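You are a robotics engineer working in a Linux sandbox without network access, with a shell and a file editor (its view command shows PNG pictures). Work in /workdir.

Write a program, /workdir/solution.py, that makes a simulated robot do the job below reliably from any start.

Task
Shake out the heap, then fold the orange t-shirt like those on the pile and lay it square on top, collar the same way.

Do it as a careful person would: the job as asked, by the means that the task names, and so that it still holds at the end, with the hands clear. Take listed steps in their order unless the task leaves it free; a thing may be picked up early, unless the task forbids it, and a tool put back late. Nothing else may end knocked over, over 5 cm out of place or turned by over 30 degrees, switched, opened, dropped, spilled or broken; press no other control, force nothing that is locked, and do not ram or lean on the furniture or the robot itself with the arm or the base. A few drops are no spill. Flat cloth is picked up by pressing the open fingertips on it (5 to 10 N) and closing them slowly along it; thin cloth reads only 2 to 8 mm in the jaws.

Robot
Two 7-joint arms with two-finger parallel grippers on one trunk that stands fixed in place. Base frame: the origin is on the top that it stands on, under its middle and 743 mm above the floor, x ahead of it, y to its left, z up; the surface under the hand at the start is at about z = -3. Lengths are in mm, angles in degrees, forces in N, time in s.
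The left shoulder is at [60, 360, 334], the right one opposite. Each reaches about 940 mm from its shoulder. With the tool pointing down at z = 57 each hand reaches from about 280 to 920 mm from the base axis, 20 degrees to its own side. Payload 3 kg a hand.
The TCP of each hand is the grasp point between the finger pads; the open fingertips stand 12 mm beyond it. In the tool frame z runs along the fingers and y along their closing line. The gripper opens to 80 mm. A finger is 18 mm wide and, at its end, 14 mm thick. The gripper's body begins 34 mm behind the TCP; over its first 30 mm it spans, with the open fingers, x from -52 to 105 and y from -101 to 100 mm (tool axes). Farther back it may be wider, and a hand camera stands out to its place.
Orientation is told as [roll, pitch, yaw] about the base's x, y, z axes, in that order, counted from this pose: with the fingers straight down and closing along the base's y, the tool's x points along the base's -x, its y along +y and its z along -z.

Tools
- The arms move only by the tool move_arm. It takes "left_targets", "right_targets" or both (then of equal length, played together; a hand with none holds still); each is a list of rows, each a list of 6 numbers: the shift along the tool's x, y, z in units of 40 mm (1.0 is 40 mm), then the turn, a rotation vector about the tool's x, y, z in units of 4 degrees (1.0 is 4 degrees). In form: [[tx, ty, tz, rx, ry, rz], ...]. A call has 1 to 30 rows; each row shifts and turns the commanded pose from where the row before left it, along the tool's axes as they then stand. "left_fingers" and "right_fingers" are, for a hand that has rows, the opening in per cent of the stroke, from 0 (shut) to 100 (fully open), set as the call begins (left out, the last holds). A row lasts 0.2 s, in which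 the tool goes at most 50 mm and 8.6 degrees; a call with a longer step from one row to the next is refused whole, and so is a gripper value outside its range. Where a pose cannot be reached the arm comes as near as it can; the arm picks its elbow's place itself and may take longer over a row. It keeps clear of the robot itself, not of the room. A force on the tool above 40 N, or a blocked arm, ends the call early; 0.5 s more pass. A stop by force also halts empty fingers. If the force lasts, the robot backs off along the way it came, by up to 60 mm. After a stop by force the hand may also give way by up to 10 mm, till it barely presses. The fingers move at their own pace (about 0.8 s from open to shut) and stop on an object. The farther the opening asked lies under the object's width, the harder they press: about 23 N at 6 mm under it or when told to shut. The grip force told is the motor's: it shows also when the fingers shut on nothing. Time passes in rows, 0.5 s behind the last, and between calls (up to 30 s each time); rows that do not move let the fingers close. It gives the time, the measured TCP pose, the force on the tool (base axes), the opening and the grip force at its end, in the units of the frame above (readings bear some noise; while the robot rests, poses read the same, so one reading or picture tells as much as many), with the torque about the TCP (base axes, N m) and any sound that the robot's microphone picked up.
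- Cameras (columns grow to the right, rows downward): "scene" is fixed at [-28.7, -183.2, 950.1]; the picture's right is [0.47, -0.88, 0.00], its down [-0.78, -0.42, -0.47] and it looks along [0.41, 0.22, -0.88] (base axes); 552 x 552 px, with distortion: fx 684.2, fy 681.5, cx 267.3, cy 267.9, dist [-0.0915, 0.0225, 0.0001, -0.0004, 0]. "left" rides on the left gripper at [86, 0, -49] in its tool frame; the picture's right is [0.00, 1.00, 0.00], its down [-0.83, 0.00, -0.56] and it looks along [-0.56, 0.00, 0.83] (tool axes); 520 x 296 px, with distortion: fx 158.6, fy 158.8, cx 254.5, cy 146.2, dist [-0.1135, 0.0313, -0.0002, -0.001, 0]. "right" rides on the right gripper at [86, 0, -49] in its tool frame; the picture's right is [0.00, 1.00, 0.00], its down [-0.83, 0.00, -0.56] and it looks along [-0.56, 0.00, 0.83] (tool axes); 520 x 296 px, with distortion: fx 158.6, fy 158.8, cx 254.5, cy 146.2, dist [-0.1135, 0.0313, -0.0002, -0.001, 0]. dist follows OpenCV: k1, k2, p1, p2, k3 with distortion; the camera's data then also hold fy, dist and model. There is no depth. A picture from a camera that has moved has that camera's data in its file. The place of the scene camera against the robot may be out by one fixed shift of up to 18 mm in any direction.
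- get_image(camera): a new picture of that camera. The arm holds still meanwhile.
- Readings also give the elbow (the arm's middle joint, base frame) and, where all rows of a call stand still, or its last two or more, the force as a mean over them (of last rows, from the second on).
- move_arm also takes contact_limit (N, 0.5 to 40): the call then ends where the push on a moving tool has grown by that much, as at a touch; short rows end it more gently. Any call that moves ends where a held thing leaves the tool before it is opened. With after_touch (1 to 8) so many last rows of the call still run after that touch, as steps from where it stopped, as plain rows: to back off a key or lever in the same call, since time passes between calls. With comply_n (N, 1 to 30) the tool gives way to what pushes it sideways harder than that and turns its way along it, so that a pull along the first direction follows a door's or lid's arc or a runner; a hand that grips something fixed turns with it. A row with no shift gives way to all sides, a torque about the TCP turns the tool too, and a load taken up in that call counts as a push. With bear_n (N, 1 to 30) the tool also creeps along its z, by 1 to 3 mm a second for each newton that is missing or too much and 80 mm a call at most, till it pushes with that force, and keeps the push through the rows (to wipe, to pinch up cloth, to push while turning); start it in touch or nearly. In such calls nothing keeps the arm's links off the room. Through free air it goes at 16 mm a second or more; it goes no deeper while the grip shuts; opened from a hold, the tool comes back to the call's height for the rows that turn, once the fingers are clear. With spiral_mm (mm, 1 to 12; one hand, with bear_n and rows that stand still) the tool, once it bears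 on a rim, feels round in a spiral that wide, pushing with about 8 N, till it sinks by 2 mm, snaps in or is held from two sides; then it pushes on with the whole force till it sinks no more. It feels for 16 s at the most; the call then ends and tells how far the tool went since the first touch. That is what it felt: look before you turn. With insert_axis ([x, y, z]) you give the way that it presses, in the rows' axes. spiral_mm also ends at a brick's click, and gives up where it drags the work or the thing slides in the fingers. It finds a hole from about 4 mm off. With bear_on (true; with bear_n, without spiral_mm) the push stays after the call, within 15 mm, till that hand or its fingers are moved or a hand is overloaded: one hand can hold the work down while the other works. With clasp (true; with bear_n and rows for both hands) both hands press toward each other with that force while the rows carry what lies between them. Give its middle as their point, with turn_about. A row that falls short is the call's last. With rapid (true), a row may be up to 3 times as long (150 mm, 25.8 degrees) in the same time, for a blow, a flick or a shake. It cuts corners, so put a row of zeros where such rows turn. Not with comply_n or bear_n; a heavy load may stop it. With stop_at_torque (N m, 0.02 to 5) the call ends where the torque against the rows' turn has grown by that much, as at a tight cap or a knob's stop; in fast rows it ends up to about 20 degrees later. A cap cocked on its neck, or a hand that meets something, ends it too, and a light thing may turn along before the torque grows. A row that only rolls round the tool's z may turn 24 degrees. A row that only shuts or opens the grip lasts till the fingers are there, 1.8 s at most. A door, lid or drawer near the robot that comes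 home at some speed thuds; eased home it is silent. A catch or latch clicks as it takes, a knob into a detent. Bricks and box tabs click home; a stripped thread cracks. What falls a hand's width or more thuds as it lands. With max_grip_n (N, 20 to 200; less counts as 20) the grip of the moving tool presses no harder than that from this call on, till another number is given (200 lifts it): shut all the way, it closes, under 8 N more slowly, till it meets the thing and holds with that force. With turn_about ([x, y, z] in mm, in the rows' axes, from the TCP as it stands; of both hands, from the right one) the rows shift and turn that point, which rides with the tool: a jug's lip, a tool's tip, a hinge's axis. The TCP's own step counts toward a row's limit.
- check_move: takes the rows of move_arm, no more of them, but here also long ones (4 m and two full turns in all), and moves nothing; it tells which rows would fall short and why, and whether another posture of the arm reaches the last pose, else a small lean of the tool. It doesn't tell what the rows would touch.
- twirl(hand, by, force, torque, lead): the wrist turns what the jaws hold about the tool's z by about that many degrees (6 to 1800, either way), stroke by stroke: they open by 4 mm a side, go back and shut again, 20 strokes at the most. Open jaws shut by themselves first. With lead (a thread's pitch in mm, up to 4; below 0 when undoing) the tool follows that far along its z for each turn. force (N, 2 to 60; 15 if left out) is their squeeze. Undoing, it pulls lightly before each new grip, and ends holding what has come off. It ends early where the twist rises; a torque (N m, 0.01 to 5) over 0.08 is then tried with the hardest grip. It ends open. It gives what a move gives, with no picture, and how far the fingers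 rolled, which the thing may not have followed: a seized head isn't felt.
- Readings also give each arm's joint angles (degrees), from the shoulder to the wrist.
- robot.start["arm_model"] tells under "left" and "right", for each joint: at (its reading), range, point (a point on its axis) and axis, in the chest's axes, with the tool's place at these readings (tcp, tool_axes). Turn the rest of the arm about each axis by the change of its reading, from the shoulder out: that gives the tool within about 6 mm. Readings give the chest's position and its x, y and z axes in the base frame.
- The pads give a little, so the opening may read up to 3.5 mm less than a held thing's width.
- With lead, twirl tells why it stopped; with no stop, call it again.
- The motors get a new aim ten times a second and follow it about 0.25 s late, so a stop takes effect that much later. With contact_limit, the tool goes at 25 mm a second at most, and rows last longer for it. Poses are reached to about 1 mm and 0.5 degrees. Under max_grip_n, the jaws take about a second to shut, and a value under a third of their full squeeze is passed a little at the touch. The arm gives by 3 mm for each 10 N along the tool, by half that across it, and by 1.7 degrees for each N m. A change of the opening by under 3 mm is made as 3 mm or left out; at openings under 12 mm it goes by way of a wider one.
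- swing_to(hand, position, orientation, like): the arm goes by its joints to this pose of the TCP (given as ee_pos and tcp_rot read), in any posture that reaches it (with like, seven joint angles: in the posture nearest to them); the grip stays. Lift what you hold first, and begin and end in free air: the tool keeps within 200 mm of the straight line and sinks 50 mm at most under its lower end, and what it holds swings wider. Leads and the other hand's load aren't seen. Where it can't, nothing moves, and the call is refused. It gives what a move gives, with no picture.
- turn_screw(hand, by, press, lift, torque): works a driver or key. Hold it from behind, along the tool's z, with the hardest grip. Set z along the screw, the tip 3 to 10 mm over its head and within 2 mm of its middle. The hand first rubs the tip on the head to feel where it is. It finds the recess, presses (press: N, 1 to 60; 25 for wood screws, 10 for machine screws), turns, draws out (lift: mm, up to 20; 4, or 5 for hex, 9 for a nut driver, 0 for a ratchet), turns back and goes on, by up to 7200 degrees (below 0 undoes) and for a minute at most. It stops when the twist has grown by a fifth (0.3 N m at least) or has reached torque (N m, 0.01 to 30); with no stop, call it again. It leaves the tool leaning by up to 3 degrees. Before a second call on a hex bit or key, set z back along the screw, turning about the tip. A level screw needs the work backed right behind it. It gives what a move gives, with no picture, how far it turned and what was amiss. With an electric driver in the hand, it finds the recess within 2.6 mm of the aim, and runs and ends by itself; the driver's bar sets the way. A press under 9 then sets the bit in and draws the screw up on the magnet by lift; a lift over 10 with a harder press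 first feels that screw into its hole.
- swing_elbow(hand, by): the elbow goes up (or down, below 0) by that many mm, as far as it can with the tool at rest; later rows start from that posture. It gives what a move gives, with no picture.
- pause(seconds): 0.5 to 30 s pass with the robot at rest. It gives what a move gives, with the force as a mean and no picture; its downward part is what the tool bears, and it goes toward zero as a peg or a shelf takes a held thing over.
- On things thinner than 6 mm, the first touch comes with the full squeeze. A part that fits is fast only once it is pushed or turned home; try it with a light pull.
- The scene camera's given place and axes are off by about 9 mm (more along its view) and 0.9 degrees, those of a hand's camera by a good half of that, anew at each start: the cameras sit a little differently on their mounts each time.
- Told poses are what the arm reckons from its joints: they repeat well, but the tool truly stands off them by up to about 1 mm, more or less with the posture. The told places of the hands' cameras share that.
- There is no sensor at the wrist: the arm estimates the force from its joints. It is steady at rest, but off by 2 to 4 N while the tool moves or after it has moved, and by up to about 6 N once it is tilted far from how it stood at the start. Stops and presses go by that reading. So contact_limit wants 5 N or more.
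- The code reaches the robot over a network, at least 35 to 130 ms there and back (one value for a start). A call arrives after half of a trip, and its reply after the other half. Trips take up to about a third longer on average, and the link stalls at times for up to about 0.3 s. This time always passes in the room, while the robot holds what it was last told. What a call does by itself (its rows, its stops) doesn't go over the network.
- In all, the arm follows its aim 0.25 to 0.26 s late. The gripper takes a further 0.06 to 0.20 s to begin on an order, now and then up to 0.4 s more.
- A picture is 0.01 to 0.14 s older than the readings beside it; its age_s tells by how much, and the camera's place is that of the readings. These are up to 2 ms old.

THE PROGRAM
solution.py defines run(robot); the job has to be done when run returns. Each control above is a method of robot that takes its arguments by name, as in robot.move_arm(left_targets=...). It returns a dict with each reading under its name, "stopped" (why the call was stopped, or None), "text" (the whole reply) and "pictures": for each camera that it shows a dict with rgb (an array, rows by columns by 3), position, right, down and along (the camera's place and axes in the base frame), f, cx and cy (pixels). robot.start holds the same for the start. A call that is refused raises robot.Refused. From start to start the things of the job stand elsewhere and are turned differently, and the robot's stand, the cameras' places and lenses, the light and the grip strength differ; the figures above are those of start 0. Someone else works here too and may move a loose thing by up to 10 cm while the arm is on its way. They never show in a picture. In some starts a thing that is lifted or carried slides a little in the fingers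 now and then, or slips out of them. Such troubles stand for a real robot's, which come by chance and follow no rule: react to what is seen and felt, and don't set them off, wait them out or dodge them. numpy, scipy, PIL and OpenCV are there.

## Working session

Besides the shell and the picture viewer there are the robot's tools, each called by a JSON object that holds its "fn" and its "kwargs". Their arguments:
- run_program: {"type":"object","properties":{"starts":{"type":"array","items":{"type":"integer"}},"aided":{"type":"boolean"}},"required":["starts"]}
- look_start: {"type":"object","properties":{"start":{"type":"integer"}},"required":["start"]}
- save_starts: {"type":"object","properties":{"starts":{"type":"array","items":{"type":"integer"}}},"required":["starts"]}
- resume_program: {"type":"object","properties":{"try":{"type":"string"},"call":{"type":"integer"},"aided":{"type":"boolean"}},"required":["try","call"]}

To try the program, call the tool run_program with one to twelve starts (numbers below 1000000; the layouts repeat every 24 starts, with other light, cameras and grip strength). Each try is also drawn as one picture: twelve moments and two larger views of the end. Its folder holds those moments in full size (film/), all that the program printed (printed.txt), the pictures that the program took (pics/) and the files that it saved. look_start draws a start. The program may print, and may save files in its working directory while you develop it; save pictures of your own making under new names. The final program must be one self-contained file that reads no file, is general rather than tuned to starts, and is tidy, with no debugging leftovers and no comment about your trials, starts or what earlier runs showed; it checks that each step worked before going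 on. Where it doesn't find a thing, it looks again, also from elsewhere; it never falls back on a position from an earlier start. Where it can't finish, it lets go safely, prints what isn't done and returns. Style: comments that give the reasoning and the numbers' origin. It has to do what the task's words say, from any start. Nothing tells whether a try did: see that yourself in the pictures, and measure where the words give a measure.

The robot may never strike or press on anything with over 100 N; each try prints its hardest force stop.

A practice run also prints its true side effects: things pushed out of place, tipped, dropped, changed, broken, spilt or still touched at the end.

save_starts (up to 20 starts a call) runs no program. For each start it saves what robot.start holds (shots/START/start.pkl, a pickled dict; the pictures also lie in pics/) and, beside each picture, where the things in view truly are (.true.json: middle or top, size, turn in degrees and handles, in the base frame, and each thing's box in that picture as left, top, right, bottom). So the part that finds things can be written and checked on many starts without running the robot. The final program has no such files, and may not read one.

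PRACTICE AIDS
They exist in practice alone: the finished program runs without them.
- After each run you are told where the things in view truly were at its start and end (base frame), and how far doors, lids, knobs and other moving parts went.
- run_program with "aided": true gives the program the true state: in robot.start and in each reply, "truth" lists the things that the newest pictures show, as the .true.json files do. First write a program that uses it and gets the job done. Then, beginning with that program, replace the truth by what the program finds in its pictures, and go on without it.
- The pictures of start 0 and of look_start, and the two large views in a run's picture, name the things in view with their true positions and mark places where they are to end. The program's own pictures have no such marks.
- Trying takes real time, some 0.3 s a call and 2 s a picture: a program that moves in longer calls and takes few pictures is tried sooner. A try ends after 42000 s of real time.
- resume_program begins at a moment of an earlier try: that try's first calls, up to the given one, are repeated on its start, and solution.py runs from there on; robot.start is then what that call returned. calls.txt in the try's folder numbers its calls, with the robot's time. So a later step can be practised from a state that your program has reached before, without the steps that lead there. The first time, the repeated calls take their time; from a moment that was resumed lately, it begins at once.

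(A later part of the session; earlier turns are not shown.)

{"fn": "run_program", "kwargs": {"starts": [310,388,396,328,318,1008,1009,1011,1016,1021,1022,1006], "aided": true}}

```text
start 310: the program ran to its end; ended at 531 s after 323 calls; force stops 0; side effects: none; picture: runs/047_start310/film.png
truly, at the start (base frame, mm): orange t-shirt middle [214.0, 36.0, 33.0], its own corners (two of the hem, then the upper outer ends) [[211.0, -29.0, -1.0], [188.0, 37.0, -1.0], [266.0, 123.0, 2.0], [258.0, 44.0, -1.0]], the middle of its top edge [245.0, 36.0, 66.0], 17% lying open
truly, at the end (base frame, mm): orange t-shirt middle [-191.0, -147.0, 53.0], its own corners (two of the hem, then the upper outer ends) [[-57.0, -125.0, 49.0], [-99.0, -262.0, 49.0], [-163.0, -243.0, 54.0], [-172.0, -134.0, 44.0]], the middle of its top edge [-83.0, -161.0, 45.0], 29% lying open; folded orange t-shirt middle [-186.0, -156.0, 29.0], turned -104.0 degrees; folded orange t-shirt middle [-178.0, -165.0, 8.0], turned -107.0 degrees
The shirt is folded and lies on the pile.

start 388: the program ran to its end; ended at 1419 s after 791 calls; force stops 0; side effects: none; picture: runs/047_start388/film.png
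truly, at the start (base frame, mm): orange t-shirt middle [207.0, -22.0, 33.0], its own corners (two of the hem, then the upper outer ends) [[260.0, 15.0, -1.0], [222.0, -43.0, -1.0], [106.0, -35.0, 2.0], [174.0, 8.0, -1.0]], the middle of its top edge [188.0, 2.0, 66.0], 17% lying open; folded orange t-shirt middle [592.0, 191.0, 29.0], turned 18.0 degrees; folded orange t-shirt middle [595.0, 202.0, 8.0], turned 15.0 degrees
truly, at the end (base frame, mm): orange t-shirt middle [594.0, 182.0, 54.0], its own corners (two of the hem, then the upper outer ends) [[570.0, 275.0, 56.0], [554.0, 261.0, 61.0], [663.0, 186.0, 49.0], [585.0, 221.0, 54.0]], the middle of its top edge [550.0, 289.0, 42.0], 27% lying open; folded orange t-shirt middle [592.0, 191.0, 29.0], turned 18.0 degrees; folded orange t-shirt middle [595.0, 202.0, 8.0], turned 15.0 degrees
A shake went wrong: a hand fell short of its aim
Beginning anew: a fold could not be made
A shake went wrong: a hand fell short of its aim
A shake went wrong: a pinch caught no cloth
The shirt is folded and lies on the pile.

start 396: the program ran to its end; ended at 2286 s after 1202 calls; force stops 0; side effects: small tee is still touched; picture: runs/047_start396/film.png
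truly, at the start (base frame, mm): orange t-shirt middle [140.0, -102.0, 25.0], its own corners (two of the hem, then the upper outer ends) [[191.0, -62.0, -8.0], [156.0, -122.0, -8.0], [41.0, -121.0, -6.0], [105.0, -74.0, -9.0]], the middle of its top edge [119.0, -79.0, 59.0], 17% lying open; folded orange t-shirt middle [503.0, 90.0, 21.0], turned 56.0 degrees; folded orange t-shirt middle [493.0, 99.0, 0.0], turned 54.0 degrees
truly, at the end (base frame, mm): orange t-shirt middle [279.0, -137.0, -3.0], its own corners (two of the hem, then the upper outer ends) [[23.0, -79.0, -8.0], [229.0, 48.0, -8.0], [516.0, -151.0, -6.0], [199.0, -357.0, -1.0]], the middle of its top edge [410.0, -288.0, -6.0], 75% lying open; folded orange t-shirt middle [503.0, 91.0, 21.0], turned 56.0 degrees; folded orange t-shirt middle [493.0, 100.0, 0.0], turned 53.0 degrees
A shake went wrong: a hand fell short of its aim
A shake went wrong: stopped in row 3 (left hand): the arm was blocked (arm near the other arm); the commanded pose is now the measured one
A shake went wrong: stopped in row 3 (left hand): the arm was blocked (arm near the other arm); the commanded pose is now the measured one
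A stroke went wrong: a hand fell short of its aim
Beginning anew: a fold could not be made
A stroke went wrong: stopped in row 3 (right hand): the arm was blocked (arm near the robot's body); the commanded pose is now the measured one
A shake went wrong: a hand fell short of its aim
Not done: a fold could not be made

start 328: the program ran to its end; ended at 1248 s after 654 calls; force stops 0; side effects: none; picture: runs/047_start328/film.png
truly, at the start (base frame, mm): orange t-shirt middle [195.0, 28.0, 34.0], its own corners (two of the hem, then the upper outer ends) [[183.0, -36.0, 1.0], [170.0, 32.0, 0.0], [258.0, 107.0, 3.0], [240.0, 30.0, 0.0]], the middle of its top edge [226.0, 24.0, 68.0], 17% lying open
truly, at the end (base frame, mm): orange t-shirt middle [-241.0, -205.0, 54.0], its own corners (two of the hem, then the upper outer ends) [[-162.0, -304.0, 52.0], [-207.0, -321.0, 50.0], [-310.0, -260.0, 48.0], [-229.0, -259.0, 52.0]], the middle of its top edge [-179.0, -286.0, 56.0], 27% lying open; folded orange t-shirt middle [-226.0, -211.0, 30.0], turned -144.0 degrees; folded orange t-shirt middle [-231.0, -228.0, 9.0], turned -147.0 degrees
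Beginning anew: the folded shirt is not of the pile's size
Not done: the folded shirt doesn't show its collar in the middle

start 318: the program ran to its end; ended at 2106 s after 1232 calls; force stops 1, the hardest at 40 N; side effects: none; picture: runs/047_start318/film.png
truly, at the start (base frame, mm): orange t-shirt middle [89.0, 144.0, 33.0], its own corners (two of the hem, then the upper outer ends) [[61.0, 85.0, -1.0], [65.0, 154.0, -1.0], [170.0, 205.0, 1.0], [133.0, 134.0, -2.0]], the middle of its top edge [118.0, 132.0, 66.0], 17% lying open
truly, at the end (base frame, mm): orange t-shirt middle [-296.0, 3.0, 52.0], its own corners (two of the hem, then the upper outer ends) [[-210.0, -17.0, 48.0], [-227.0, -82.0, 51.0], [-239.0, 24.0, 68.0], [-233.0, 37.0, 49.0]], the middle of its top edge [-197.0, -66.0, 44.0], 28% lying open; folded orange t-shirt middle [-296.0, -16.0, 29.0], turned -120.0 degrees; folded orange t-shirt middle [-284.0, -25.0, 8.0], turned -123.0 degrees
Beginning anew: the folded shirt doesn't show its collar in the middle
Taking the shirt off the pile went wrong: a hand fell short of its aim
A shake went wrong: stopped in row 8 (left hand): the arm was blocked (arm near the other arm); the commanded pose is now the measured one
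The shirt is folded and lies on the pile.

start 1008: the program ran to its end; ended at 1374 s after 887 calls; force stops 0; side effects: none; picture: runs/047_start1008/film.png
truly, at the start (base frame, mm): orange t-shirt middle [351.0, -211.0, 30.0], its own corners (two of the hem, then the upper outer ends) [[325.0, -152.0, -4.0], [375.0, -200.0, -4.0], [344.0, -312.0, -2.0], [315.0, -238.0, -5.0]], the middle of its top edge [324.0, -225.0, 63.0], 17% lying open
truly, at the end (base frame, mm): orange t-shirt middle [394.0, 295.0, 51.0], its own corners (two of the hem, then the upper outer ends) [[294.0, 308.0, 60.0], [293.0, 366.0, 47.0], [325.0, 302.0, 60.0], [377.0, 239.0, 45.0]], the middle of its top edge [293.0, 320.0, 63.0], 27% lying open; folded orange t-shirt middle [382.0, 284.0, 26.0], turned 78.0 degrees; folded orange t-shirt middle [375.0, 290.0, 5.0], turned 76.0 degrees
A shake went wrong: a hand fell short of its aim
Beginning anew: the folded shirt has a lump
The shirt is folded and lies on the pile.

start 1009: the program ran to its end; ended at 1064 s after 579 calls; force stops 0; side effects: none; picture: runs/047_start1009/film.png
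truly, at the start (base frame, mm): orange t-shirt middle [230.0, 45.0, 33.0], its own corners (two of the hem, then the upper outer ends) [[261.0, 102.0, -1.0], [254.0, 33.0, -1.0], [147.0, -12.0, 2.0], [187.0, 57.0, -1.0]], the middle of its top edge [202.0, 58.0, 66.0], 17% lying open; folded orange t-shirt middle [588.0, 273.0, 29.0], turned 65.0 degrees; folded orange t-shirt middle [577.0, 280.0, 8.0], turned 63.0 degrees
truly, at the end (base frame, mm): orange t-shirt middle [444.0, -28.0, 5.0], its own corners (two of the hem, then the upper outer ends) [[569.0, 155.0, 16.0], [546.0, 171.0, 11.0], [339.0, -113.0, 6.0], [451.0, -157.0, 17.0]], the middle of its top edge [356.0, -219.0, 0.0], 47% lying open
Beginning anew: the folded shirt doesn't show its collar in the middle
Not done: a fold came out untidy

start 1011: the program ran to its end; ended at 598 s after 342 calls; force stops 0; side effects: none; picture: runs/047_start1011/film.png
truly, at the start (base frame, mm): orange t-shirt middle [258.0, 10.0, 27.0], its own corners (two of the hem, then the upper outer ends) [[305.0, 55.0, -7.0], [276.0, -8.0, -7.0], [161.0, -18.0, -4.0], [221.0, 35.0, -7.0]], the middle of its top edge [235.0, 31.0, 60.0], 17% lying open; folded orange t-shirt middle [677.0, 173.0, 23.0], turned 50.0 degrees; folded orange t-shirt middle [667.0, 183.0, 2.0], turned 48.0 degrees
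truly, at the end (base frame, mm): orange t-shirt middle [729.0, 147.0, 45.0], its own corners (two of the hem, then the upper outer ends) [[660.0, 235.0, 41.0], [628.0, 204.0, 44.0], [782.0, 157.0, 43.0], [756.0, 204.0, 50.0]], the middle of its top edge [662.0, 220.0, 49.0], 26% lying open; folded orange t-shirt middle [689.0, 152.0, 23.0], turned 39.0 degrees; folded orange t-shirt middle [669.0, 179.0, 2.0], turned 46.0 degrees
The shirt is folded and lies on the pile.

start 1016: the program ran to its end; ended at 455 s after 304 calls; force stops 0; side effects: none; picture: runs/047_start1016/film.png
truly, at the start (base frame, mm): orange t-shirt middle [162.0, 37.0, 26.0], its own corners (two of the hem, then the upper outer ends) [[143.0, 99.0, -8.0], [187.0, 46.0, -8.0], [144.0, -62.0, -5.0], [124.0, 15.0, -8.0]], the middle of its top edge [134.0, 27.0, 59.0], 17% lying open; folded orange t-shirt middle [399.0, 358.0, 22.0], turned 101.0 degrees; folded orange t-shirt middle [386.0, 357.0, 1.0], turned 98.0 degrees
truly, at the end (base frame, mm): orange t-shirt middle [412.0, 364.0, 45.0], its own corners (two of the hem, then the upper outer ends) [[300.0, 310.0, 42.0], [294.0, 366.0, 44.0], [389.0, 466.0, 44.0], [364.0, 387.0, 48.0]], the middle of its top edge [308.0, 343.0, 49.0], 27% lying open; folded orange t-shirt middle [399.0, 358.0, 22.0], turned 101.0 degrees; folded orange t-shirt middle [386.0, 357.0, 1.0], turned 98.0 degrees
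The shirt is folded and lies on the pile.

start 1021: the program ran to its end; ended at 982 s after 502 calls; force stops 0; side effects: none; picture: runs/047_start1021/film.png
truly, at the start (base frame, mm): orange t-shirt middle [227.0, 31.0, 27.0], its own corners (two of the hem, then the upper outer ends) [[246.0, 93.0, -7.0], [252.0, 24.0, -7.0], [156.0, -41.0, -5.0], [183.0, 35.0, -8.0]], the middle of its top edge [197.0, 39.0, 60.0], 17% lying open; folded orange t-shirt middle [652.0, 106.0, 23.0], turned 56.0 degrees; folded orange t-shirt middle [644.0, 117.0, 2.0], turned 53.0 degrees
truly, at the end (base frame, mm): orange t-shirt middle [664.0, 101.0, 46.0], its own corners (two of the hem, then the upper outer ends) [[587.0, 166.0, 48.0], [577.0, 176.0, 41.0], [615.0, 74.0, 52.0], [609.0, 60.0, 42.0]], the middle of its top edge [572.0, 172.0, 48.0], 26% lying open; folded orange t-shirt middle [652.0, 109.0, 23.0], turned 57.0 degrees; folded orange t-shirt middle [644.0, 117.0, 2.0], turned 53.0 degrees
The shirt is folded and lies on the pile.

start 1022: the program ran to its end; ended at 734 s after 469 calls; force stops 0; side effects: none; picture: runs/047_start1022/film.png
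truly, at the start (base frame, mm): orange t-shirt middle [139.0, 68.0, 27.0], its own corners (two of the hem, then the upper outer ends) [[104.0, 14.0, -6.0], [117.0, 82.0, -7.0], [228.0, 117.0, -4.0], [181.0, 52.0, -7.0]], the middle of its top edge [166.0, 53.0, 61.0], 17% lying open
truly, at the end (base frame, mm): orange t-shirt middle [-306.0, -34.0, 47.0], its own corners (two of the hem, then the upper outer ends) [[-228.0, -107.0, 47.0], [-272.0, -134.0, 44.0], [-314.0, -106.0, 43.0], [-249.0, -55.0, 48.0]], the middle of its top edge [-247.0, -134.0, 43.0], 27% lying open; folded orange t-shirt middle [-316.0, -50.0, 23.0], turned -145.0 degrees; folded orange t-shirt middle [-321.0, -68.0, 2.0], turned -149.0 degrees
Stacking went wrong: stopped in row 5 (left hand): the arm was blocked (arm near the other arm); the commanded pose is now the measured one
The shirt is folded and lies on the pile.

start 1006: the program ran to its end; ended at 960 s after 610 calls; force stops 0; side effects: none; picture: runs/047_start1006/film.png
truly, at the start (base frame, mm): orange t-shirt middle [214.0, 36.0, 26.0], its own corners (two of the hem, then the upper outer ends) [[211.0, -29.0, -8.0], [188.0, 37.0, -8.0], [266.0, 123.0, -5.0], [258.0, 44.0, -8.0]], the middle of its top edge [245.0, 36.0, 60.0], 17% lying open
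truly, at the end (base frame, mm): orange t-shirt middle [-196.0, -150.0, 46.0], its own corners (two of the hem, then the upper outer ends) [[-82.0, -139.0, 46.0], [-81.0, -205.0, 51.0], [-196.0, -220.0, 42.0], [-187.0, -102.0, 42.0]], the middle of its top edge [-88.0, -201.0, 52.0], 27% lying open; folded orange t-shirt middle [-186.0, -156.0, 22.0], turned -104.0 degrees; folded orange t-shirt middle [-178.0, -165.0, 1.0], turned -107.0 degrees
The shirt is folded and lies on the pile.
```

```bash
cd /workdir && S=250 N=1 C=5 python3 dev/t37.py 047 310:-1 388:-1 328:-1 318:-1 1008:-1 1011:-1 1016:-1 1021:-1 1022:-1 1006:-1 2>&1 | tail -3; for s in 310 388 328 318 1008 1009 1011 1016 1021 1022 1006; do echo == $s; python3 dev/lg.py 047:$s 0 199 'LOOK|EXT' 120 | grep -B1 EXT | grep -v '^--' | sed 's/^\(LOOK [0-9]*\).*/\1/' | paste - - | sed 's/LOOK //; s/EXT //' ; done
```

```text
== 310
11	[571. 312] [838 564] size [233 198. ] frame [716 429 -22] [-17,-8,-10,-3,-20]
12	[-113 -138] [136 105] size [238 241. ] frame [17 -5 -9] [3,1,-2,-8,-13]
13	[-125 -114. ] [116 121] size [241 235] frame [3 3 1] [-3,-5,-12,-8,-13]
== 388
37	[-100 173] [174 434] size [246 211] frame [ 47 307 20] [-11,-11,-10,-3,-20]
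38	[-120 -113] [114 112] size [234 226] frame [ 5. 0 -1] [-11,-8,-12,-7,-24]
== 328
13	[107 694] [354 935] size [251. 241] frame [232 809 -1] [18,1,-8,-3,-16]
25	[113 509] [370 768] size [236 196] frame [255 633 -22] [-19,-5,-6,-2,-15]
26	[-117 -112] [122 101] size [246 203] frame [15 -6. -7] [-11,-4,4,2,14]
27	[-116 -112] [117 112] size [234 225. ] frame [ 9 -2. 1] [-13,2,-4,-6,14]
28	[-124 -117] [118 112] size [244 229] frame [ 2 -7 1. ] [-9,2,-12,-6,-25]
29	[-128 -106] [117 108] size [247 215] frame [-3 -2. 1] [-20,-5,-10,-7,14]
== 318
24	[451 106. ] [663 348] size [234 212] frame [564 203 -85] [-11,1,4,2,2]
25	[ -19 -112] [228 132] size [241 228] frame [119 6 -12] [-9,-7,-2,-7,14]
26	[-115 -109] [143 129] size [261 238] frame [14 11 -2] [1,4,-4,-6,-4]
27	[-119 -102] [143 124] size [263 227] frame [10 7. -0] [-4,3,-2,-3,5]
28	[-124 -110] [142 119] size [268 229] frame [11 3 -1] [2,7,-4,-2,14]
29	[-127 -117] [136 113. ] size [264 230] frame [12 -0 -0] [-2,2,-4,-1,14]
55	[437. 107] [633 353] size [239 187] frame [537 225 -86] [-11,-10,-4,0,-25]
56	[ 17 -107] [272 133] size [249 220] frame [144 5 -7] [-17,6,4,-7,14]
57	[-113 -107] [135 111] size [247 217] frame [16 3 -3] [-19,-6,-4,-4,-3]
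58	[-126 -102] [121 120] size [247 223] frame [-0 9 1] [-14,-2,-14,-7,-21]
== 1008
16	[-258 452] [-35 710] size [229 197] frame [-153 589 102] [-12,-3,-10,0,-17]
17	[-264 476] [-25 684] size [230 198. ] frame [-137 582 4] [-13,-6,-12,-1,-18]
18	[-121 -113] [128 102] size [250 215] frame [ 2 -3 0] [-17,-7,8,-5,-24]
19	[-124 -108. ] [119 108] size [244 216] frame [-0 -0 0] [-22,-3,6,-4,-27]
20	[-128 -109] [118 106] size [247 215] frame [-3. -0 -0] [-19,-2,4,-3,-26]
21	[-128 -108] [117. 106] size [245. 215] frame [-3 -1 0] [-22,-4,6,-4,-25]
35	[-91 299] [157. 520] size [230 195] frame [ 43. 407 -11] [-14,-11,-8,-3,-19]
36	[-121 -127] [119 102] size [241 229] frame [ 1 -9 0] [-8,-8,-12,-8,-26]
== 1009
14	[-96 108] [114 359. ] size [250 209] frame [ 10 223 -84] [-16,-2,-34,7,14]
== 1011
13	[124 21] [380 267] size [227 194] frame [263 136 -22] [-2,-9,-48,-8,-15]
14	[-114 -137] [147 97] size [251 205] frame [ 19. -21 -16] [-14,-9,-12,-8,-3]
15	[-119 -113] [151 100] size [267 204] frame [ 6 -5 -2] [0,-11,-14,-8,-14]
16	[-126. -124] [122 98. ] size [254 210] frame [ 2 -14 -6. ] [-13,-7,-14,-8,0]
17	[-126 -116] [119 99] size [249 208] frame [ -1 -10 -4. ] [-17,-9,-14,-8,-8]
== 1016
11	[-124 165] [117 417. ] size [233 204] frame [ -5 273 -103] [-16,-9,-12,-1,-24]
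12	[-123 -109] [118 109. ] size [240 218] frame [-0 2 -2. ] [-19,-10,-14,-8,-27]
== 1021
22	[-77 123] [197. 399] size [233 189] frame [ 51 269 130] [-12,-12,-8,-3,-27]
23	[184 0] [419 190] size [235 190] frame [309 95 -1] [-13,-13,-12,-3,-26]
24	[-120 -104] [116 100] size [235 205] frame [ 2 -2. -0] [-13,-12,-16,-8,-21]
== 1022
10	[257 502] [529 740] size [241 203] frame [401 611 -18] [-20,-3,-8,-3,-23]
11	[272 503] [500 735] size [202 216] frame [410 619 -14] [15,3,18,-3,-8]
12	[ -28 -138] [241 116] size [248 222] frame [114. -16 -26] [-16,0,8,-3,-14]
13	[-127 -102] [115 130] size [242 232] frame [ 2 14 3] [-5,2,-6,-8,-18]
14	[-128 -100] [115 128] size [244 228. ] frame [ 1 10 1] [-10,-1,-12,-8,-20]
== 1006
17	[594. 363] [844 569] size [227 185] frame [729 460. -11] [-8,-7,-4,-2,-17]
18	[-107 -120] [154 99] size [255 208] frame [31 -6 -9] [-12,-5,-6,-7,-10]
19	[-116. -103] [127 142] size [239 241] frame [9 5 3] [4,13,-10,-8,-9]
20	[-124 -106] [116 131] size [241 238] frame [-0 0 -0] [0,11,-8,-8,-7]
21	[-123 -107] [115 127] size [238 235] frame [ 2 -0 0] [-3,8,-8,-7,-8]
22	[-128 -105] [113 106] size [242. 211] frame [-2 -0 0] [-20,-10,-8,-6,-2]
```

View /workdir/view/a.jpg

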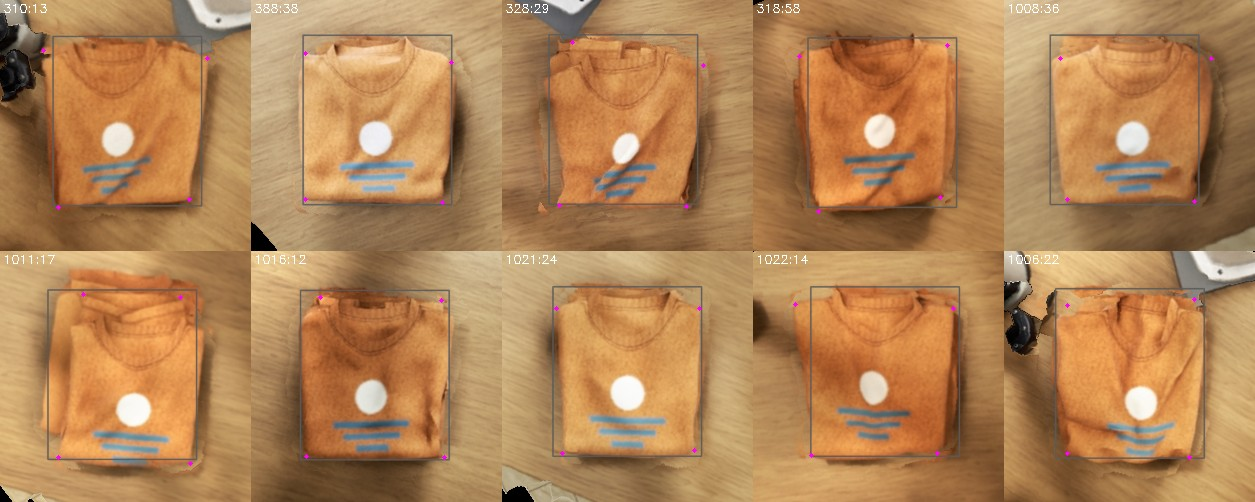

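```bash
cd /workdir && for s in 388 396; do echo == $s; python3 dev/lg.py 047:$s 0 199 'FOLD|SLID|FLAT|pinch>|CHECK' 130 | grep -v 'pinch>' | head -42; done; echo == 1011; python3 dev/lg.py 047:1011 12 99 'READY|QUAD|FAR|pile |eased|TUG' 220
```

```text
== 388
CHECK right hand would fall short: row 12,13,14 (row 12: the arm would meet the other arm; short by 15 mm and 1 degrees; another p
FLAT False flaw 26 [-54 -16]
FLAT False flaw 12 [ -5 -22]
FOLD [ 523 -185 139] -4 fingr@0=-4 arms@0=3 mastL@0=12
CHECK left hand would fall short: row 27,28,29 (row 27: the arm would meet the other arm; short by 5 mm and 1 degrees; no clear po
CHECK left hand would fall short: row 27,28,29 (row 27: the arm would meet the other arm; short by 5 mm and 1 degrees; no clear po
CHECK left hand would fall short: row 24,25,26,27,28,29 (row 24: the arm would meet the other arm; short by 7 mm and 1 degrees; no
CHECK left hand would fall short: row 24,25,26,27,28,29 (row 24: the arm would meet the other arm; short by 7 mm and 1 degrees; no
FOLD [ 525 -187 139] -7 pilel@0=-8 piler@0=5 fingl@0=9
FOLD [ 520 -191 138] -46 jointL@0=-45 nearl@0=-17 mastR@0=-6
SLID (([ 29,-37]),-14)
FOLD [ 524 -144. 124] 8 jointL@0=8 arms@0=10 nearl@0=27
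CHECK left hand would fall short: row 25 (row 25: the arm would meet the other arm; short by 9 mm and 2 degrees; another posture o
FOLD [ 525 -144 125] 11 jointL@0=12 pilel@1=19 arms@1=22
CHECK left hand would fall short: row 25 (row 25: the arm would meet the other arm; short by 9 mm and 2 degrees; another posture o
CHECK left hand would fall short: row 24 (row 24: the arm would meet the other arm; short by 9 mm and 2 degrees; another posture o
SLID (([0,1]),-1)
FOLD [ 523 -145 123] 19 pilel@1=20 arms@0=20 jointL@0=20
CHECK left hand would fall short: row 25 (row 25: the arm would meet the other arm; short by 9 mm and 2 degrees; another posture o
FOLD [ 524 -148 123] 4 pilel@1=12 jointL@0=24 farl@6=30
CHECK left hand would fall short: row 26 (row 26: the arm would meet the other arm; short by 9 mm and 2 degrees; another posture o
CHECK right hand would fall short: row 12,13,14,15 (row 12: the arm would meet the other arm; short by 35 mm and 15 degrees; anoth
FLAT False flaw 12 [-89. -32]
CHECK left hand would fall short: row 7 (row 7: the arm would meet the other arm; short by 73 mm and 8 degrees; another posture of
FLAT False flaw 12 [-86 -32]
FLAT False flaw 40 [ -7 -33]
FLAT False flaw 35 [-17 4]
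FOLD [297 60 310] 3 fingr@0=4 mastL@0=21 jointR@0=35
FOLD [297 55. 312] -7 pilel@0=-8 fingl@0=-0 fingr@0=22
FOLD [292 50 313] -122 fingr@0=-122 fingl@0=-118 arms@6=-58
SLID (([-96,-78]),13)
FOLD [173 67 326] -91 fingr@0=-91 mastR@5=-17 fingl@0=-0
SLID (([ -2,149]),-14)
FOLD [254 191 -48] -18 fingr@0=-19 arms@6=4 fingl@0=5
SLID (([ -9,-10]),-0)
FOLD [242 191 310] 2 mastR@6=2 fingr@0=3 arms@6=4
== 396
CHECK right hand would fall short: row 2,3,4,5,6 (row 2: the arm would meet the robot's body; short by 14 mm and 16 degrees; anoth
CHECK left hand would fall short: row 11,12,13,14,15,16,17,18,19,20,21 (row 11: the arm would meet the robot's body; short by 6 mm
CHECK left hand would fall short: row 10,11,12,13,14,15,16,17,18 (row 10: the arm would meet the robot's body; short by 13 mm and 
CHECK left hand would fall short: row 14,17,18 (row 14: the arm would meet the other arm; short by 18 mm and 2 degrees; another po
CHECK left hand would fall short: row 10,11,12,13,14,15,16,17,18,19,20 (row 10: the arm would meet the robot's body; short by 21 m
CHECK left hand would fall short: row 9,10,11,12,13,14,15,16,17,18,19 (row 9: the arm would meet the robot's body; short by 15 mm 
CHECK left hand would fall short: row 13,16,17 (row 13: the arm would meet the other arm; short by 32 mm and 4 degrees; another po
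CHECK left hand would fall short: row 10,11 (row 10: the arm would meet the other arm; short by 17 mm and 3 degrees; another postu
CHECK left hand would fall short: row 19 (row 19: the arm would meet the robot's body; short by 24 mm and 16 degrees; another post
CHECK left hand would fall short: row 17,18,19,20,21,22,23 (row 17: the arm would meet the robot's body; short by 50 mm and 13 deg
CHECK right hand would fall short: row 12,13,14,15,16,17,18,19,20,21,22,23 (row 12: the arm would meet the robot's body; short by 
CHECK right hand would fall short: row 15,16,17,18,19,20,21,22 (row 15: the arm would meet the robot's body; short by 19 mm and 18
CHECK right hand would fall short: row 24 (row 24: the arm would meet the robot's body; short by 13 mm and 8 degrees; no clear pos
CHECK right hand would fall short: row 23,24,25 (row 23: the arm would meet the robot's body; short by 3 mm and 1 degrees; no clea
CHECK right hand would fall short: row 23 (row 23: the arm would meet the robot's body; short by 19 mm and 6 degrees; no clear pos
CHECK right hand would fall short: row 24 (row 24: the arm would meet the robot's body; short by 19 mm and 6 degrees; no clear pos
CHECK left hand would fall short: row 9,10,11,12,13,19,21 (row 9: the arm would meet the other arm; short by 49 mm and 18 degrees;
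CHECK left hand would fall short: row 8,9,10,11,12,18 (row 8: the arm would meet the other arm; short by 13 mm and 4 degrees; anot
CHECK left hand would fall short: row 13,14,15,16,17,18,19,20 (row 13: the arm would meet the robot's body; short by 61 mm and 17 
CHECK left hand would fall short: row 13,14,15,16,17,18,19,20,21,22,23,24 (row 13: the arm would meet the robot's body; short by 4
CHECK right hand would fall short: row 10,11,12,13,14,15,16,17,18,19,20,21,22,23 (row 10: the arm would meet the robot's body; sho
CHECK right hand would fall short: row 1,11,12,16 (row 1: the arm would meet the robot's body; short by 63 mm and 0 degrees; anoth
CHECK left hand would fall short: row 16 (row 16: the arm would meet the other arm; short by 7 mm and 1 degrees; no clear posture 
FLAT True flaw 65 [-162 -27]
CHECK right hand would fall short: row 2,3,4,5,22,23,24,25 (row 2: the arm would meet the robot's body; short by 10 mm and 9 degre
CHECK right hand would fall short: row 22,23 (row 22: the arm would meet the robot's body; short by 4 mm and 2 degrees; no clear p
CHECK right hand would fall short: row 21,22,23,24,25 (row 21: the arm would meet the robot's body; short by 23 mm and 25 degrees;
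CHECK left hand would fall short: row 22,23,24 (row 22: joint 1 at its end (1 is at the shoulder); short by 87 mm and 1 degrees; n
FLAT False flaw 33 [-144 -154]
CHECK right hand would fall short: row 21,22 (row 21: the arm would meet the robot's body; short by 4 mm and 2 degrees; no clear p
CHECK right hand would fall short: row 21,22,23,24 (row 21: the arm would meet the robot's body; short by 22 mm and 23 degrees; no
CHECK left hand would fall short: row 1,20,21,22 (row 1: the arm would meet the other arm; short by 100 mm and 0 degrees; no clear
CHECK left hand would fall short: row 1,21,22,23 (row 1: the arm would meet the other arm; short by 108 mm and 2 degrees; no clear
FLAT False flaw 24 [-162 -7]
FOLD [ 437 -283 146] -7 piler@0=-8 pilel@0=6 mastL@5=8
FOLD [ 445 -285 149] -70 arms@1=-81 fingl@0=-70 fingr@0=-45
CHECK left hand would fall short: row 9 (row 9: the arm would meet the robot's body; short by 5 mm and 0 degrees; another posture 
SLID (([ 5,-245]),13)
FOLD [ 484 -188 -217] -10 mastL@1=-11 piler@4=23 fingr@0=23
SLID (([39,16]),-26)
SLID (([3,1]),-1)
FOLD [ 443 -176 116] -5 arms@0=-12 pilel@0=-2 jointL@0=9
== 1011
eased 0 [] ['right','left'] [0. 0. 0.] fingl@0=11 pilel@1=12 arms@6=16
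READY 12 ['right','left'] fingl@0=11 pilel@1=12 arms@6=16
QUAD [[189,273],[123,94],[382,182],[319,21]] neck [341 95] own [[321,89],[339,128],[189,116],[245,84]] top 37 pile [ 0 -0 -0]
pile (([-1,-0]),-0)
eased -4 [0. 0. 0. 0. 0. 0. 7 6. 0 0. ] ['left','right'] [ 3 12 20] fingl@0=-34 pilel@0=-5 arms@0=12
eased -10 [ 0 -0 -1 0 0 -3 2 7 -0. 0] ['left','right'] [26 9 30] fingl@0=-50 pilel@0=-12 arms@0=29
eased -7 [ 0 0 -2 0. 0. -0 9 4 -0. 1] ['left','right'] [24 14 32] fingl@0=-38 pilel@0=-1 arms@0=31
eased -12 [ 0. 0 -0 0. 0. -0. 10. 3 -0. 3. ] ['left','right'] [ 6. 19. 29] fingl@0=-29 pilel@0=-11 arms@0=16
eased -10 [-0 -1 1 -0. 0 -0 87 15 1 0. ] ['left','right'] [12 11 24] fingl@0=-39 pilel@0=-9 arms@0=23
eased -8 [ -0. -0 -4 -0. 0. 0 108. 37 -17 3] ['left','right'] [32 18 51. ] fingl@0=-35 pilel@0=-2 piler@11=5
eased -10 [ 0. 0. -1 -0. 0. 0. 31 14 0 0] ['left','right'] [26 13 27] fingl@0=-12 pilel@0=-4 arms@0=23
eased -11 [ 0 -0 -0 -0 -1. -3 92 19 -2 3] ['left','right'] [26 13 28] fingl@0=-50 pilel@0=-12 arms@0=29
eased -6 [ -0. 0. -3. 0. 0 -1 106 29 -17 4] ['left','right'] [20 14 23] fingl@0=-33 pilel@0=-1 arms@0=31
eased -13 [ -0. -0 0 -0. 0. -0. 118 66 0 16] ['left','right'] [ 8 12 10] fingl@0=-29 pilel@0=-11 arms@0=16
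eased -11 [ -0. 0 3 0. 1 -1 112 48 0 0. ] ['left','right'] [26 9 15] fingl@0=-50 pilel@0=-12 arms@0=31
eased -6 [ -0. -0 -0 0. -0. 0 89 21 -15 1] ['left','right'] [19 14 26] fingl@0=-33 pilel@1=-1 arms@0=30
eased -14 [-0. -0 2 -0. -0 1 9 3 0. 0. ] ['left','right'] [27 25 31] fingl@0=-47 pilel@0=-19 piler@11=30
eased -16 [ 0 1 -5 0. 0. -0 10 7 -0. 1] ['left','right'] [34 17 38] fingl@0=-51 pilel@0=-12 arms@0=37
eased -19 [ 0. 0 -1. -0. -0. 0 9 11 0 0. ] ['left','right'] [32 21 40] fingl@0=-16 pilel@0=-12 arms@0=30
eased -15 [ -0. -0 2 -0. -0 2 118 27 2 19] ['left','right'] [28 27. 35] fingl@0=-47 pilel@0=-19 piler@11=25
eased -18 [ 0 0 -5 -0. 0. -1 118 47 -1 29] ['left','right'] [28 21 48. ] fingl@0=-52 pilel@0=-10 piler@11=-2
eased -20 [ -0. -0 0 -0. 0. 0 118 29 -0 14] ['left','right'] [31 23 32] fingl@0=-15 pilel@0=-9 arms@0=28
eased -15 [ -0. -0 2 0. -0 2 119 75 0 19] ['left','right'] [29. 9 15] fingl@0=-46 pilel@0=-21 piler@11=46
eased -22 [ -0. -0 0 -0. 0 -2 119 85 -3 40] ['left','right'] [28 17. 14] fingl@0=-52 pilel@0=-16 arms@0=39
eased -18 [ -0. -0 0. 0. 0 0 107 40 12. 1] ['left','right'] [31 23 27] fingl@0=-15 pilel@0=-10 arms@0=29
eased -16 [ -0. -0 2 -0. -0 2 117 107 4 5] ['left','right'] [28. 6 8] fingl@0=-47 pilel@0=-19 piler@11=40
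eased -23 [ 0. -0 2 0. -0 2 119 154 -2 36] ['left','right'] [25. 19 6] fingl@0=-49 pilel@0=-5 arms@0=34
eased -24 [ -0. -0 1 0. -0 2. 117 106. 9 6. ] ['left','right'] [15 14 19] fingl@0=-28 pilel@0=-14 arms@0=19
eased 0 [] ['left'] [0. 0. 0.] farl@11=22 jointL@11=22 pilel@0=34
READY -39 ['left'] pilel@0=4 farl@11=21 jointL@11=21
FAR -144 -132
QUAD [[-85,71],[-88,-115],[143,37],[113,-126]] neck [120 -46] own [[110,-54],[115,-11],[-29,-69],[31,-87]] top 69 pile [ 5 6 -11]
eased 0 [] ['left'] [0. 0. 0.] fingl@0=-112 farl@11=24 jointL@11=24
READY -72 ['left'] fingl@0=-112 farl@11=23 jointL@11=23
FAR -116 -116
QUAD [[-129,59],[-90,-126],[106,73],[112,-92]] neck [94 -5] own [[92,-25],[88,18],[-39,-69],[22,-72]] top 67 pile [ 5 6 -11]
TUG [-106 89 -99 -96] [10 0. 17 0. ]
eased 0 [] ['left'] [0 0 0] fingl@0=-103 farl@5=15 jointL@5=15
READY 83 ['left'] fingl@0=-103 farl@5=14 jointL@5=14
FAR -117 -117
QUAD [[-135,51],[-108,-132],[101,64],[122,-73]] neck [ 78 -34] own [[87,-33],[83,10],[-51,-76],[0,-88]] top 68 pile [ 8 8 -11]
TUG [-112 84 -118 -98] [1 4 0. 0. ]
eased 0 [] ['left'] [0. 0. 0.] fingl@0=-120 farl@11=24 jointL@11=24
READY -38 ['left'] fingl@0=-120 farl@11=23 jointL@11=23
FAR -124 -124
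QUAD [[-141,57],[-111,-129],[95,69],[120,-69]] neck [ 69 -21] own [[82,-29],[78,14],[-54,-75],[-1,-84]] top 68 pile [ 8 8 -11]
```

```bash
cd /workdir && S=220 N=2 C=7 python3 dev/t37.py 047 1011:13 1011:14 1011:17 1009:14 328:13 1008:18 1006:21 2>&1 | tail -3
```

```text
(no output)
```

View /workdir/view/a.jpg

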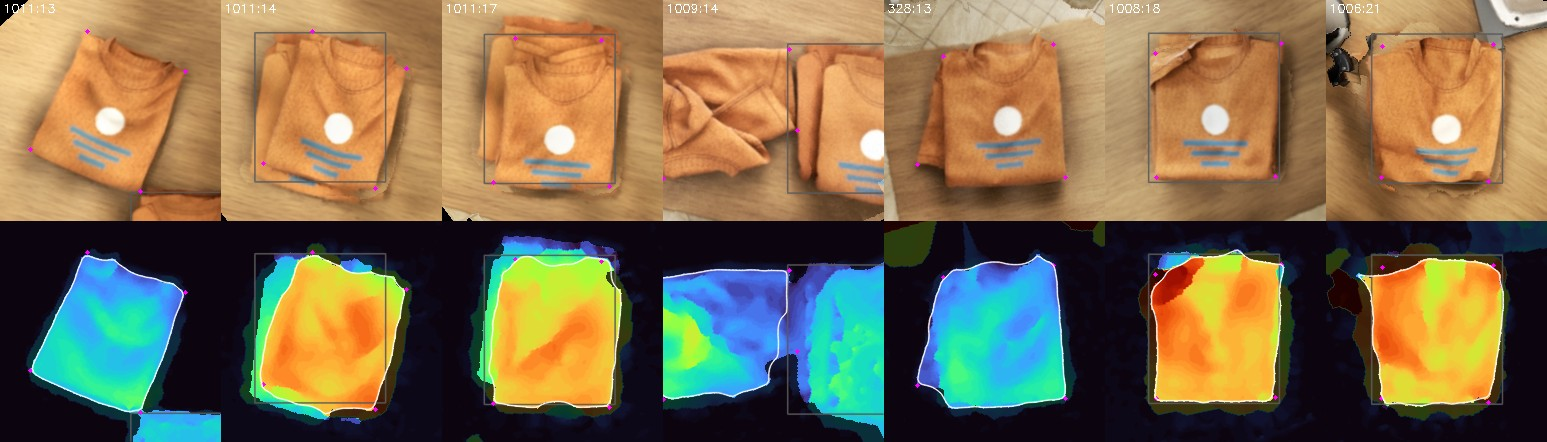

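```bash
cd /workdir && python3 dev/lg.py 047:1009 0 99 'FOLD|SLID|FLAT|SEE|LOOK' 90 | sed 's/^\(LOOK [0-9]*\).*/\1/' | tr '\n' ';' | sed 's/LOOK /\nL/g' | grep -E 'FOLD|SEE' ; python3 dev/lg.py 047:1009 13 14 'pinch|bear|release|READY|eased' 200;  python3 dev/lg.py 047:1022 10 12 'pinch>|bear>|release|READY|FAIL|let_go|stopped|SETB' 230 | head -14
```

```text
L5;SEE (([ 55,-23]),0) flaw 37;
L6;SEE (([ 7,-12]),0) flaw 47;FLAT False flaw 47 [-22. -19];
L8;SEE (([18,3. ]),2) flaw 16;FLAT False flaw 16 [-15 -7];
L9;SEE (([-0,-0]),0) flaw 14;FOLD [ 488 -105 145] -7 piler@0=-8 pilel@0=19 jointL@5=23;
L10;SEE (([ 2,-10]),2) flaw 27;FOLD [492. -96 147] -10 arms@3=-16 mastR@1=-11 jointR@0=3;
L11;SEE (([-0. ,14]),-2) flaw 13;SLID (([ 135. ,-240]),94);
L12;SEE (([ 2,-6]),-0) flaw 16;
L13;SEE (([0,1]),-0) flaw 15;FOLD [ 503 166 -120] 8 piler@5=9 arms@0=10 pilel@6=21;
L21;SEE (([ 0,-0]),0) flaw 15;FOLD [565 -3 164] 17 fingr@0=17 arms@0=23 jointL@6=25;
L22;SEE (([0,6]),-1) flaw 12;FOLD [563 -9 162] -7 piler@0=-8 fingr@0=8 nearl@3=25;
L23;SEE (([-2,17]),-1) flaw 14;SLID (([ 99,-224]),84);
L24;SEE (([-5,-7]),-0) flaw 38;SLID (([17,24]),-1);
L25;SEE (([-1. ,-4]),0) flaw 62;
eased -2 [] ['left','right'] [0 2 0. ] piler@5=9 arms@0=11 pilel@6=21
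READY 9 ['left','right'] piler@5=9 arms@0=12 pilel@6=21
t=576 pinch>press 7 40 l:[197,-182,20,-30,-10,4] w43 J[ 82 34 -6 124] r:[346,-263,21,149,-15,-0] w40 J[ 14 14 5 161]
t=580 fold>pinch 2 0 l:[203,-173,14,-30,-10,4] w24 J[ 82 34 -6 125] r:[352,-253,16,149,-14,-0] w23 J[ 15 15 6 160]
t=581 pinch>stay 1 l:[203,-174,14,-30,-10,4] w8.8 J[ 82 34 -6 125] r:[351,-253,16,149,-14,-0] w8.5 J[ 15 15 6 160]
t=582 pinch>stay 1 l:[203,-174,14,-30,-10,4] w1.0 J[ 82 34 -6 125] r:[352,-253,16,149,-14,-0] w1.7 J[ 14 16 6 160]
t=588 fold>bear 21 l:[436,220,30,-30,-13,-0] w0.7 J[-49 38 50 147] r:[579,128,29,149,-13,0] w1.7 J[32 55 10 78]
t=591 fold>release 10 18 l:[452,266,68,-30,-13,5] w17 J[-56 26 54 150] r:[609,166,67,149,-13,-4] w17 J[33 59 11 67]
SETBACK ,approached as far as the arm can: row 2 (row 2: the arm would meet the other arm; short by 9 mm and 3 degrees)
t=400 retrace>thread 4 stopped in row 4 (left hand): the arm was blocked (arm near the other arm); the commanded r:[-292,-276,247,188,25,37] w79 J[126 -1 29 133] l:[-151,-256,247,-175,-41,0] w79 J[ 74 22 29 110]
FAIL stopped in row 4 (left hand): the arm was blocked (arm near the other arm)red one {'right': ([-288,-293,264,190,26,38]),'left': ([-149,-273,264,-177,-40,3])} t: 400 | left_ee_pos: [-151,-256,247] | left_tcp_rot: [0,-41,-175] 
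READY -22 ['right','left'] pilel@11=-2 piler@10=-0 mastL@11=4
t=418 pinch>press 6 40 r:[322,34,33,195,12,4] w40 J[ 66 24 -12 141] l:[454,69,33,-165,-20,5] w40 J[ 26 28 5 129]
t=422 press>touch 27 stopped in row 17 (left hand): the force on the tool changed by as much as was asked; the r:[322,34,12,195,11,4] w40 J[ 67 28 -12 139] l:[454,69,13,-165,-20,4] w40 J[ 26 31 6 128]
t=423 press>touch 14 stopped in row 3 (right hand): the force on the tool changed by as much as was asked; the r:[322,34,12,195,11,4] w40 J[ 67 28 -12 139]
t=426 pinch>stay 1 r:[325,25,13,195,11,4] w8.3 J[ 66 27 -13 140] l:[457,58,14,-165,-19,5] w6.8 J[ 27 31 6 126]
t=441 carry>thread 5 stopped in row 5 (left hand): the arm was blocked (arm near the other arm); the commanded r:[-288,-294,295,189,20,34] w7.2 J[126 -11 30 134] l:[-141,-266,296,-173,-48,6] w6.5 J[ 71 17 31 113]
FAIL stopped in row 5 (left hand): the arm was blocked (arm near the other arm)red one {'right': ([-288,-293,264,190,26,38]),'left': ([-149,-273,264,-177,-40,3])} t: 441 | left_ee_pos: [-141,-266,296] | left_tcp_rot: [6,-48,-173] 
t=455 let_go>stay 1 40 l:[459,50,35,-164,-18,5] w40 J[ 27 29 6 127] r:[328,14,35,195,16,3] w40 J[ 163 -54 -114 139]
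t=457 let_go>rise 5 l:[459,50,180,-164,-18,5] w40 J[ 27 10 5 129] r:[328,16,179,195,16,3] w40 J[144 -49 -86 143]
READY -56 ['right','left'] mastL@11=-2 pilel@11=-1 piler@10=4
t=567 pinch>press 6 40 r:[327,25,34,207,22,4] w40 J[ 83 29 -32 137] l:[457,68,33,-161,-20,4] w40 J[ 26 28 6 128]
```

```bash
cd /workdir && sed -n 30,40p dev/show.py; REACH=400 NOFIT=1 python3 dev/show.py view/a.jpg 6 260 runs/047_start1009:11,13,15,23,24,25 2>&1 | tail -3
```

```text
    t=d['truth'].get('shirt')
    if t:
        for p,col in zip(t['own_corners']+[t['neck']],[(255,0,0),(255,0,0),(0,255,0),(0,255,0),(255,0,255)]): cv2.circle(im,tuple(np.int32(g.index(p[:2])[::-1].round()).tolist()),2,col,-1)
    return im[::-1,::-1],f.split('start')[-1].replace('/look',':')[:-4]+txt
if __name__=='__main__':
    fs=[]
    for a in sys.argv[4:]:
        dd,_,ks=a.partition(':'); al=sorted(glob.glob(dd+'/look*.pkl'))
        fs+=eval('al[%s]'%ks) if ':' in ks else [al[int(k)-(int(k)>0)] for k in ks.split(',')] if ks else al
    r=[draw(f,int(sys.argv[3]),not os.environ.get('NOFIT'),int(os.environ.get('REACH',400))) for f in fs]
    tile([x[0] for x in r],int(sys.argv[2]),sys.argv[1],[x[1] for x in r])
```

View /workdir/view/a.jpg

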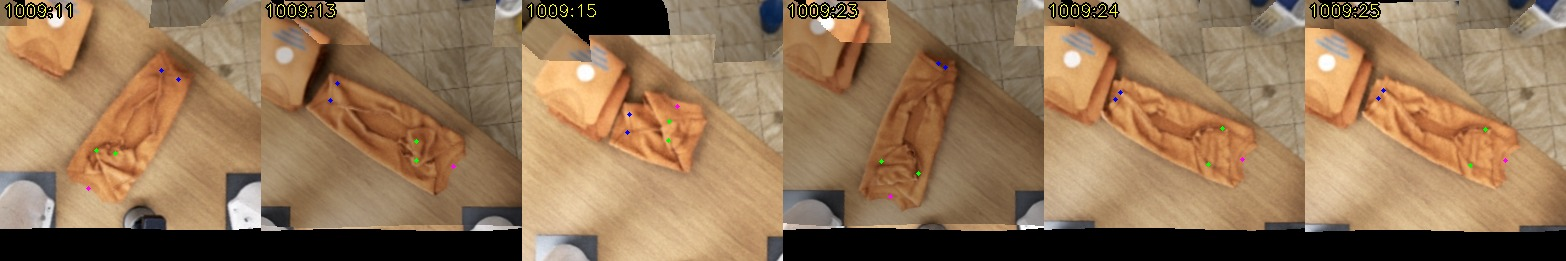

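```bash
cd /workdir && cat > dev/t57.py <<'E'
import glob,re,sys
rows=[]
for d in sorted(glob.glob('runs/04[2356789]_start*')+glob.glob('runs/05*_start*')):
    last=None; nf=0
    for l in open(d+'/log.txt'):
        if 'fold>bear' in l: last=[float(x) for x in re.findall(r' w([\d.]+)',l)]; pose=re.findall(r'[lr]:\[([^\]]*)\]',l)
        if 'fold>pinch' in l or 'pinch>stay' in l: pin=[float(x) for x in re.findall(r' w([\d.]+)',l)]; pp=[round(float(p.split(',')[4])) for p in re.findall(r'[lr]:\[([^\]]*)\]',l)]
        if ' SEE ' in l:
            if last and sys.argv[1]=='s': rows.append((min(last),d[6:8]+':'+d.split('start')[1],pin,last,pp,round(float(l.split()[-1]))))
            last=None
        if ' QUAD ' in l and last: q=l
        if (' EXT ' in l) and last:
            if sys.argv[1]=='e': rows.append((min(last),d[6:8]+':'+d.split('start')[1],pin,last,pp,re.sub(r'\.\d*','',l.split('size')[1].split('frame')[0]),l.split(']')[-2].replace(' ','') if l.count(']')>4 else ''))
            last=None
rows.sort(key=lambda r:r[0]); print(len(rows))
for r in rows[:int(sys.argv[2])]: print(*r[1:])
E
python3 dev/t57.py e 16; python3 dev/t57.py s 22
```

```text
132
45:385 [1.8, 2.8] [0.0, 2.8] [35, -1] 115
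45:416 [2.7, 2.3] [2.3, 0.0] [5, 25] 28
42:243 [0.8, 2.3] [0.8, 2.3] [0, 0] 49
47:1009 [2.0, 2.4] [1.7, 2.4] [23, -1] 14
42:269 [1.8, 2.1] [1.8, 2.1] [-18, -13] 7
43:378 [1.8, 2.5] [1.8, 2.5] [25, 0] 15
47:1016 [3.2, 2.2] [3.2, 1.8] [34, -5] 15
42:211 [1.9, 2.3] [1.9, 2.3] [25, 25] 19
43:347 [1.9, 3.8] [1.9, 3.7] [18, 0] 11
43:382 [1.9, 2.6] [1.9, 2.6] [25, 0] 11
45:414 [2.2, 1.9] [2.2, 1.9] [17, 29] 29
46:323 [1.9, 2.4] [1.9, 2.4] [28, 0] 15
47:318 [2.9, 1.9] [2.9, 1.9] [33, 26] 22
42:162 [1.8, 2.8] [2.0, 3.2] [21, 0] 22
43:341 [2.2, 2.3] [2.0, 2.3] [0, 0] 9
45:421 [2.0, 3.2] [2.0, 3.1] [26, 24] 11
46:307 [2.3, 1.7] [2.3, 2.0] [-1, 18] 9
47:396 [2.1, 2.0] [2.1, 2.0] [6, -14] 16
42:211 [2.1, 3.4] [2.1, 3.4] [-13, -13] 11
42:231 [2.1, 4.2] [2.1, 4.4] [-14, -13] 10
42:237 [2.8, 2.1] [2.8, 2.1] [0, 25] 19
43:361 [2.3, 2.6] [2.6, 2.1] [3, 0] 27Traceback (most recent call last):
  File "/workdir/dev/t57.py", line 13, in <module>
    if sys.argv[1]=='e': rows.append((min(last),d[6:8]+':'+d.split('start')[1],pin,last,pp,re.sub(r'\.\d*','',l.split('size')[1].split('frame')[0]),l.split(']')[-2].replace(' ','') if l.count(']')>4 else ''))
                                                                                                              ~~~~~~~~~~~~~~~^^^
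IndexError: list index out of range
```

```bash
cd /workdir && sed -i "s/if (' EXT ' in l) and last:/if (' EXT ' in l) and last and 'size' in l:/" dev/t57.py && python3 dev/t57.py e 24
```

```text
37
47:1009 [1.0, 1.7] [0.7, 1.7] [-11, -15]  [250 209]  [-16,-2,-34,7,14
46:307 [2.0, 1.7] [2.0, 1.4] [-14, -14]  [239 197]  [-21,-10,-8,-12
47:1016 [1.4, 4.0] [1.4, 4.0] [-14, -14]  [233 204]  [-16,-9,-12,-1,-24
45:414 [3.2, 1.6] [2.9, 1.6] [3, -18]  [238 198]  [-6,-9,-6,-6
46:323 [2.7, 1.6] [2.4, 1.6] [-14, -14]  [238 196]  [-19,-10,-10,-26
46:310 [1.7, 5.0] [1.7, 5.0] [25, -14]  [227 211]  [-10,3,12,-10
46:310 [1.7, 4.0] [1.7, 4.0] [28, -14]  [231 210]  [-13,8,4,-28
46:385 [1.8, 2.5] [1.8, 2.4] [-2, -12]  [247 200]  [-16,-9,-8,-18
46:431 [1.8, 1.8] [1.8, 1.8] [-14, -14]  [235 199]  [-18,-13,-8,-24
45:404 [3.2, 1.9] [3.2, 1.9] [-14, 27]  [225 190]  [1,-6,-4,-22
45:422 [3.1, 2.0] [3.1, 2.0] [-13, -13]  [232 191]  [0,-9,-12,-19
47:310 [2.0, 4.0] [2.0, 4.0] [-14, -14]  [233 198 ]  [-17,-8,-10,-3,-20
46:388 [2.1, 3.4] [2.1, 3.4] [-14, -14]  [225 198]  [-9,-8,-12,-25
45:401 [2.2, 2.6] [2.2, 2.6] [-14, -15]  [227 189]  [2,-11,-8,-14
46:318 [2.6, 2.2] [2.2, 2.2] [-2, 11]  [231 199]  [-15,-8,-8,-27
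47:1008 [2.8, 2.2] [2.8, 2.2] [-17, -16]  [230 195]  [-14,-11,-8,-3,-19
45:421 [2.6, 2.2] [2.5, 2.3] [-5, -14]  [237 187]  [4,-11,-6,-22
46:322 [2.3, 3.2] [2.3, 3.2] [-14, -14]  [233 191]  [-15,-13,-4,-26
46:303 [2.4, 2.4] [2.4, 2.4] [-15, -15]  [228 199]  [-11,-6,-10,-21
47:1006 [4.3, 2.5] [4.3, 2.5] [-14, -14]  [227 185]  [-8,-7,-4,-2,-17
47:328 [2.8, 3.9] [2.5, 3.9] [-14, -14]  [251  241]  [18,1,-8,-3,-16
45:411 [2.7, 2.7] [2.7, 2.9] [-15, -14]  [234 196]  [-4,-11,-50,-27
46:306 [3.8, 3.1] [3.8, 2.9] [-14, -14]  [237 198]  [-20,-10,-6,-17
46:388 [2.9, 4.2] [2.9, 4.2] [-14, -15]  [235 187]  [-11,-4,-10,-24
```

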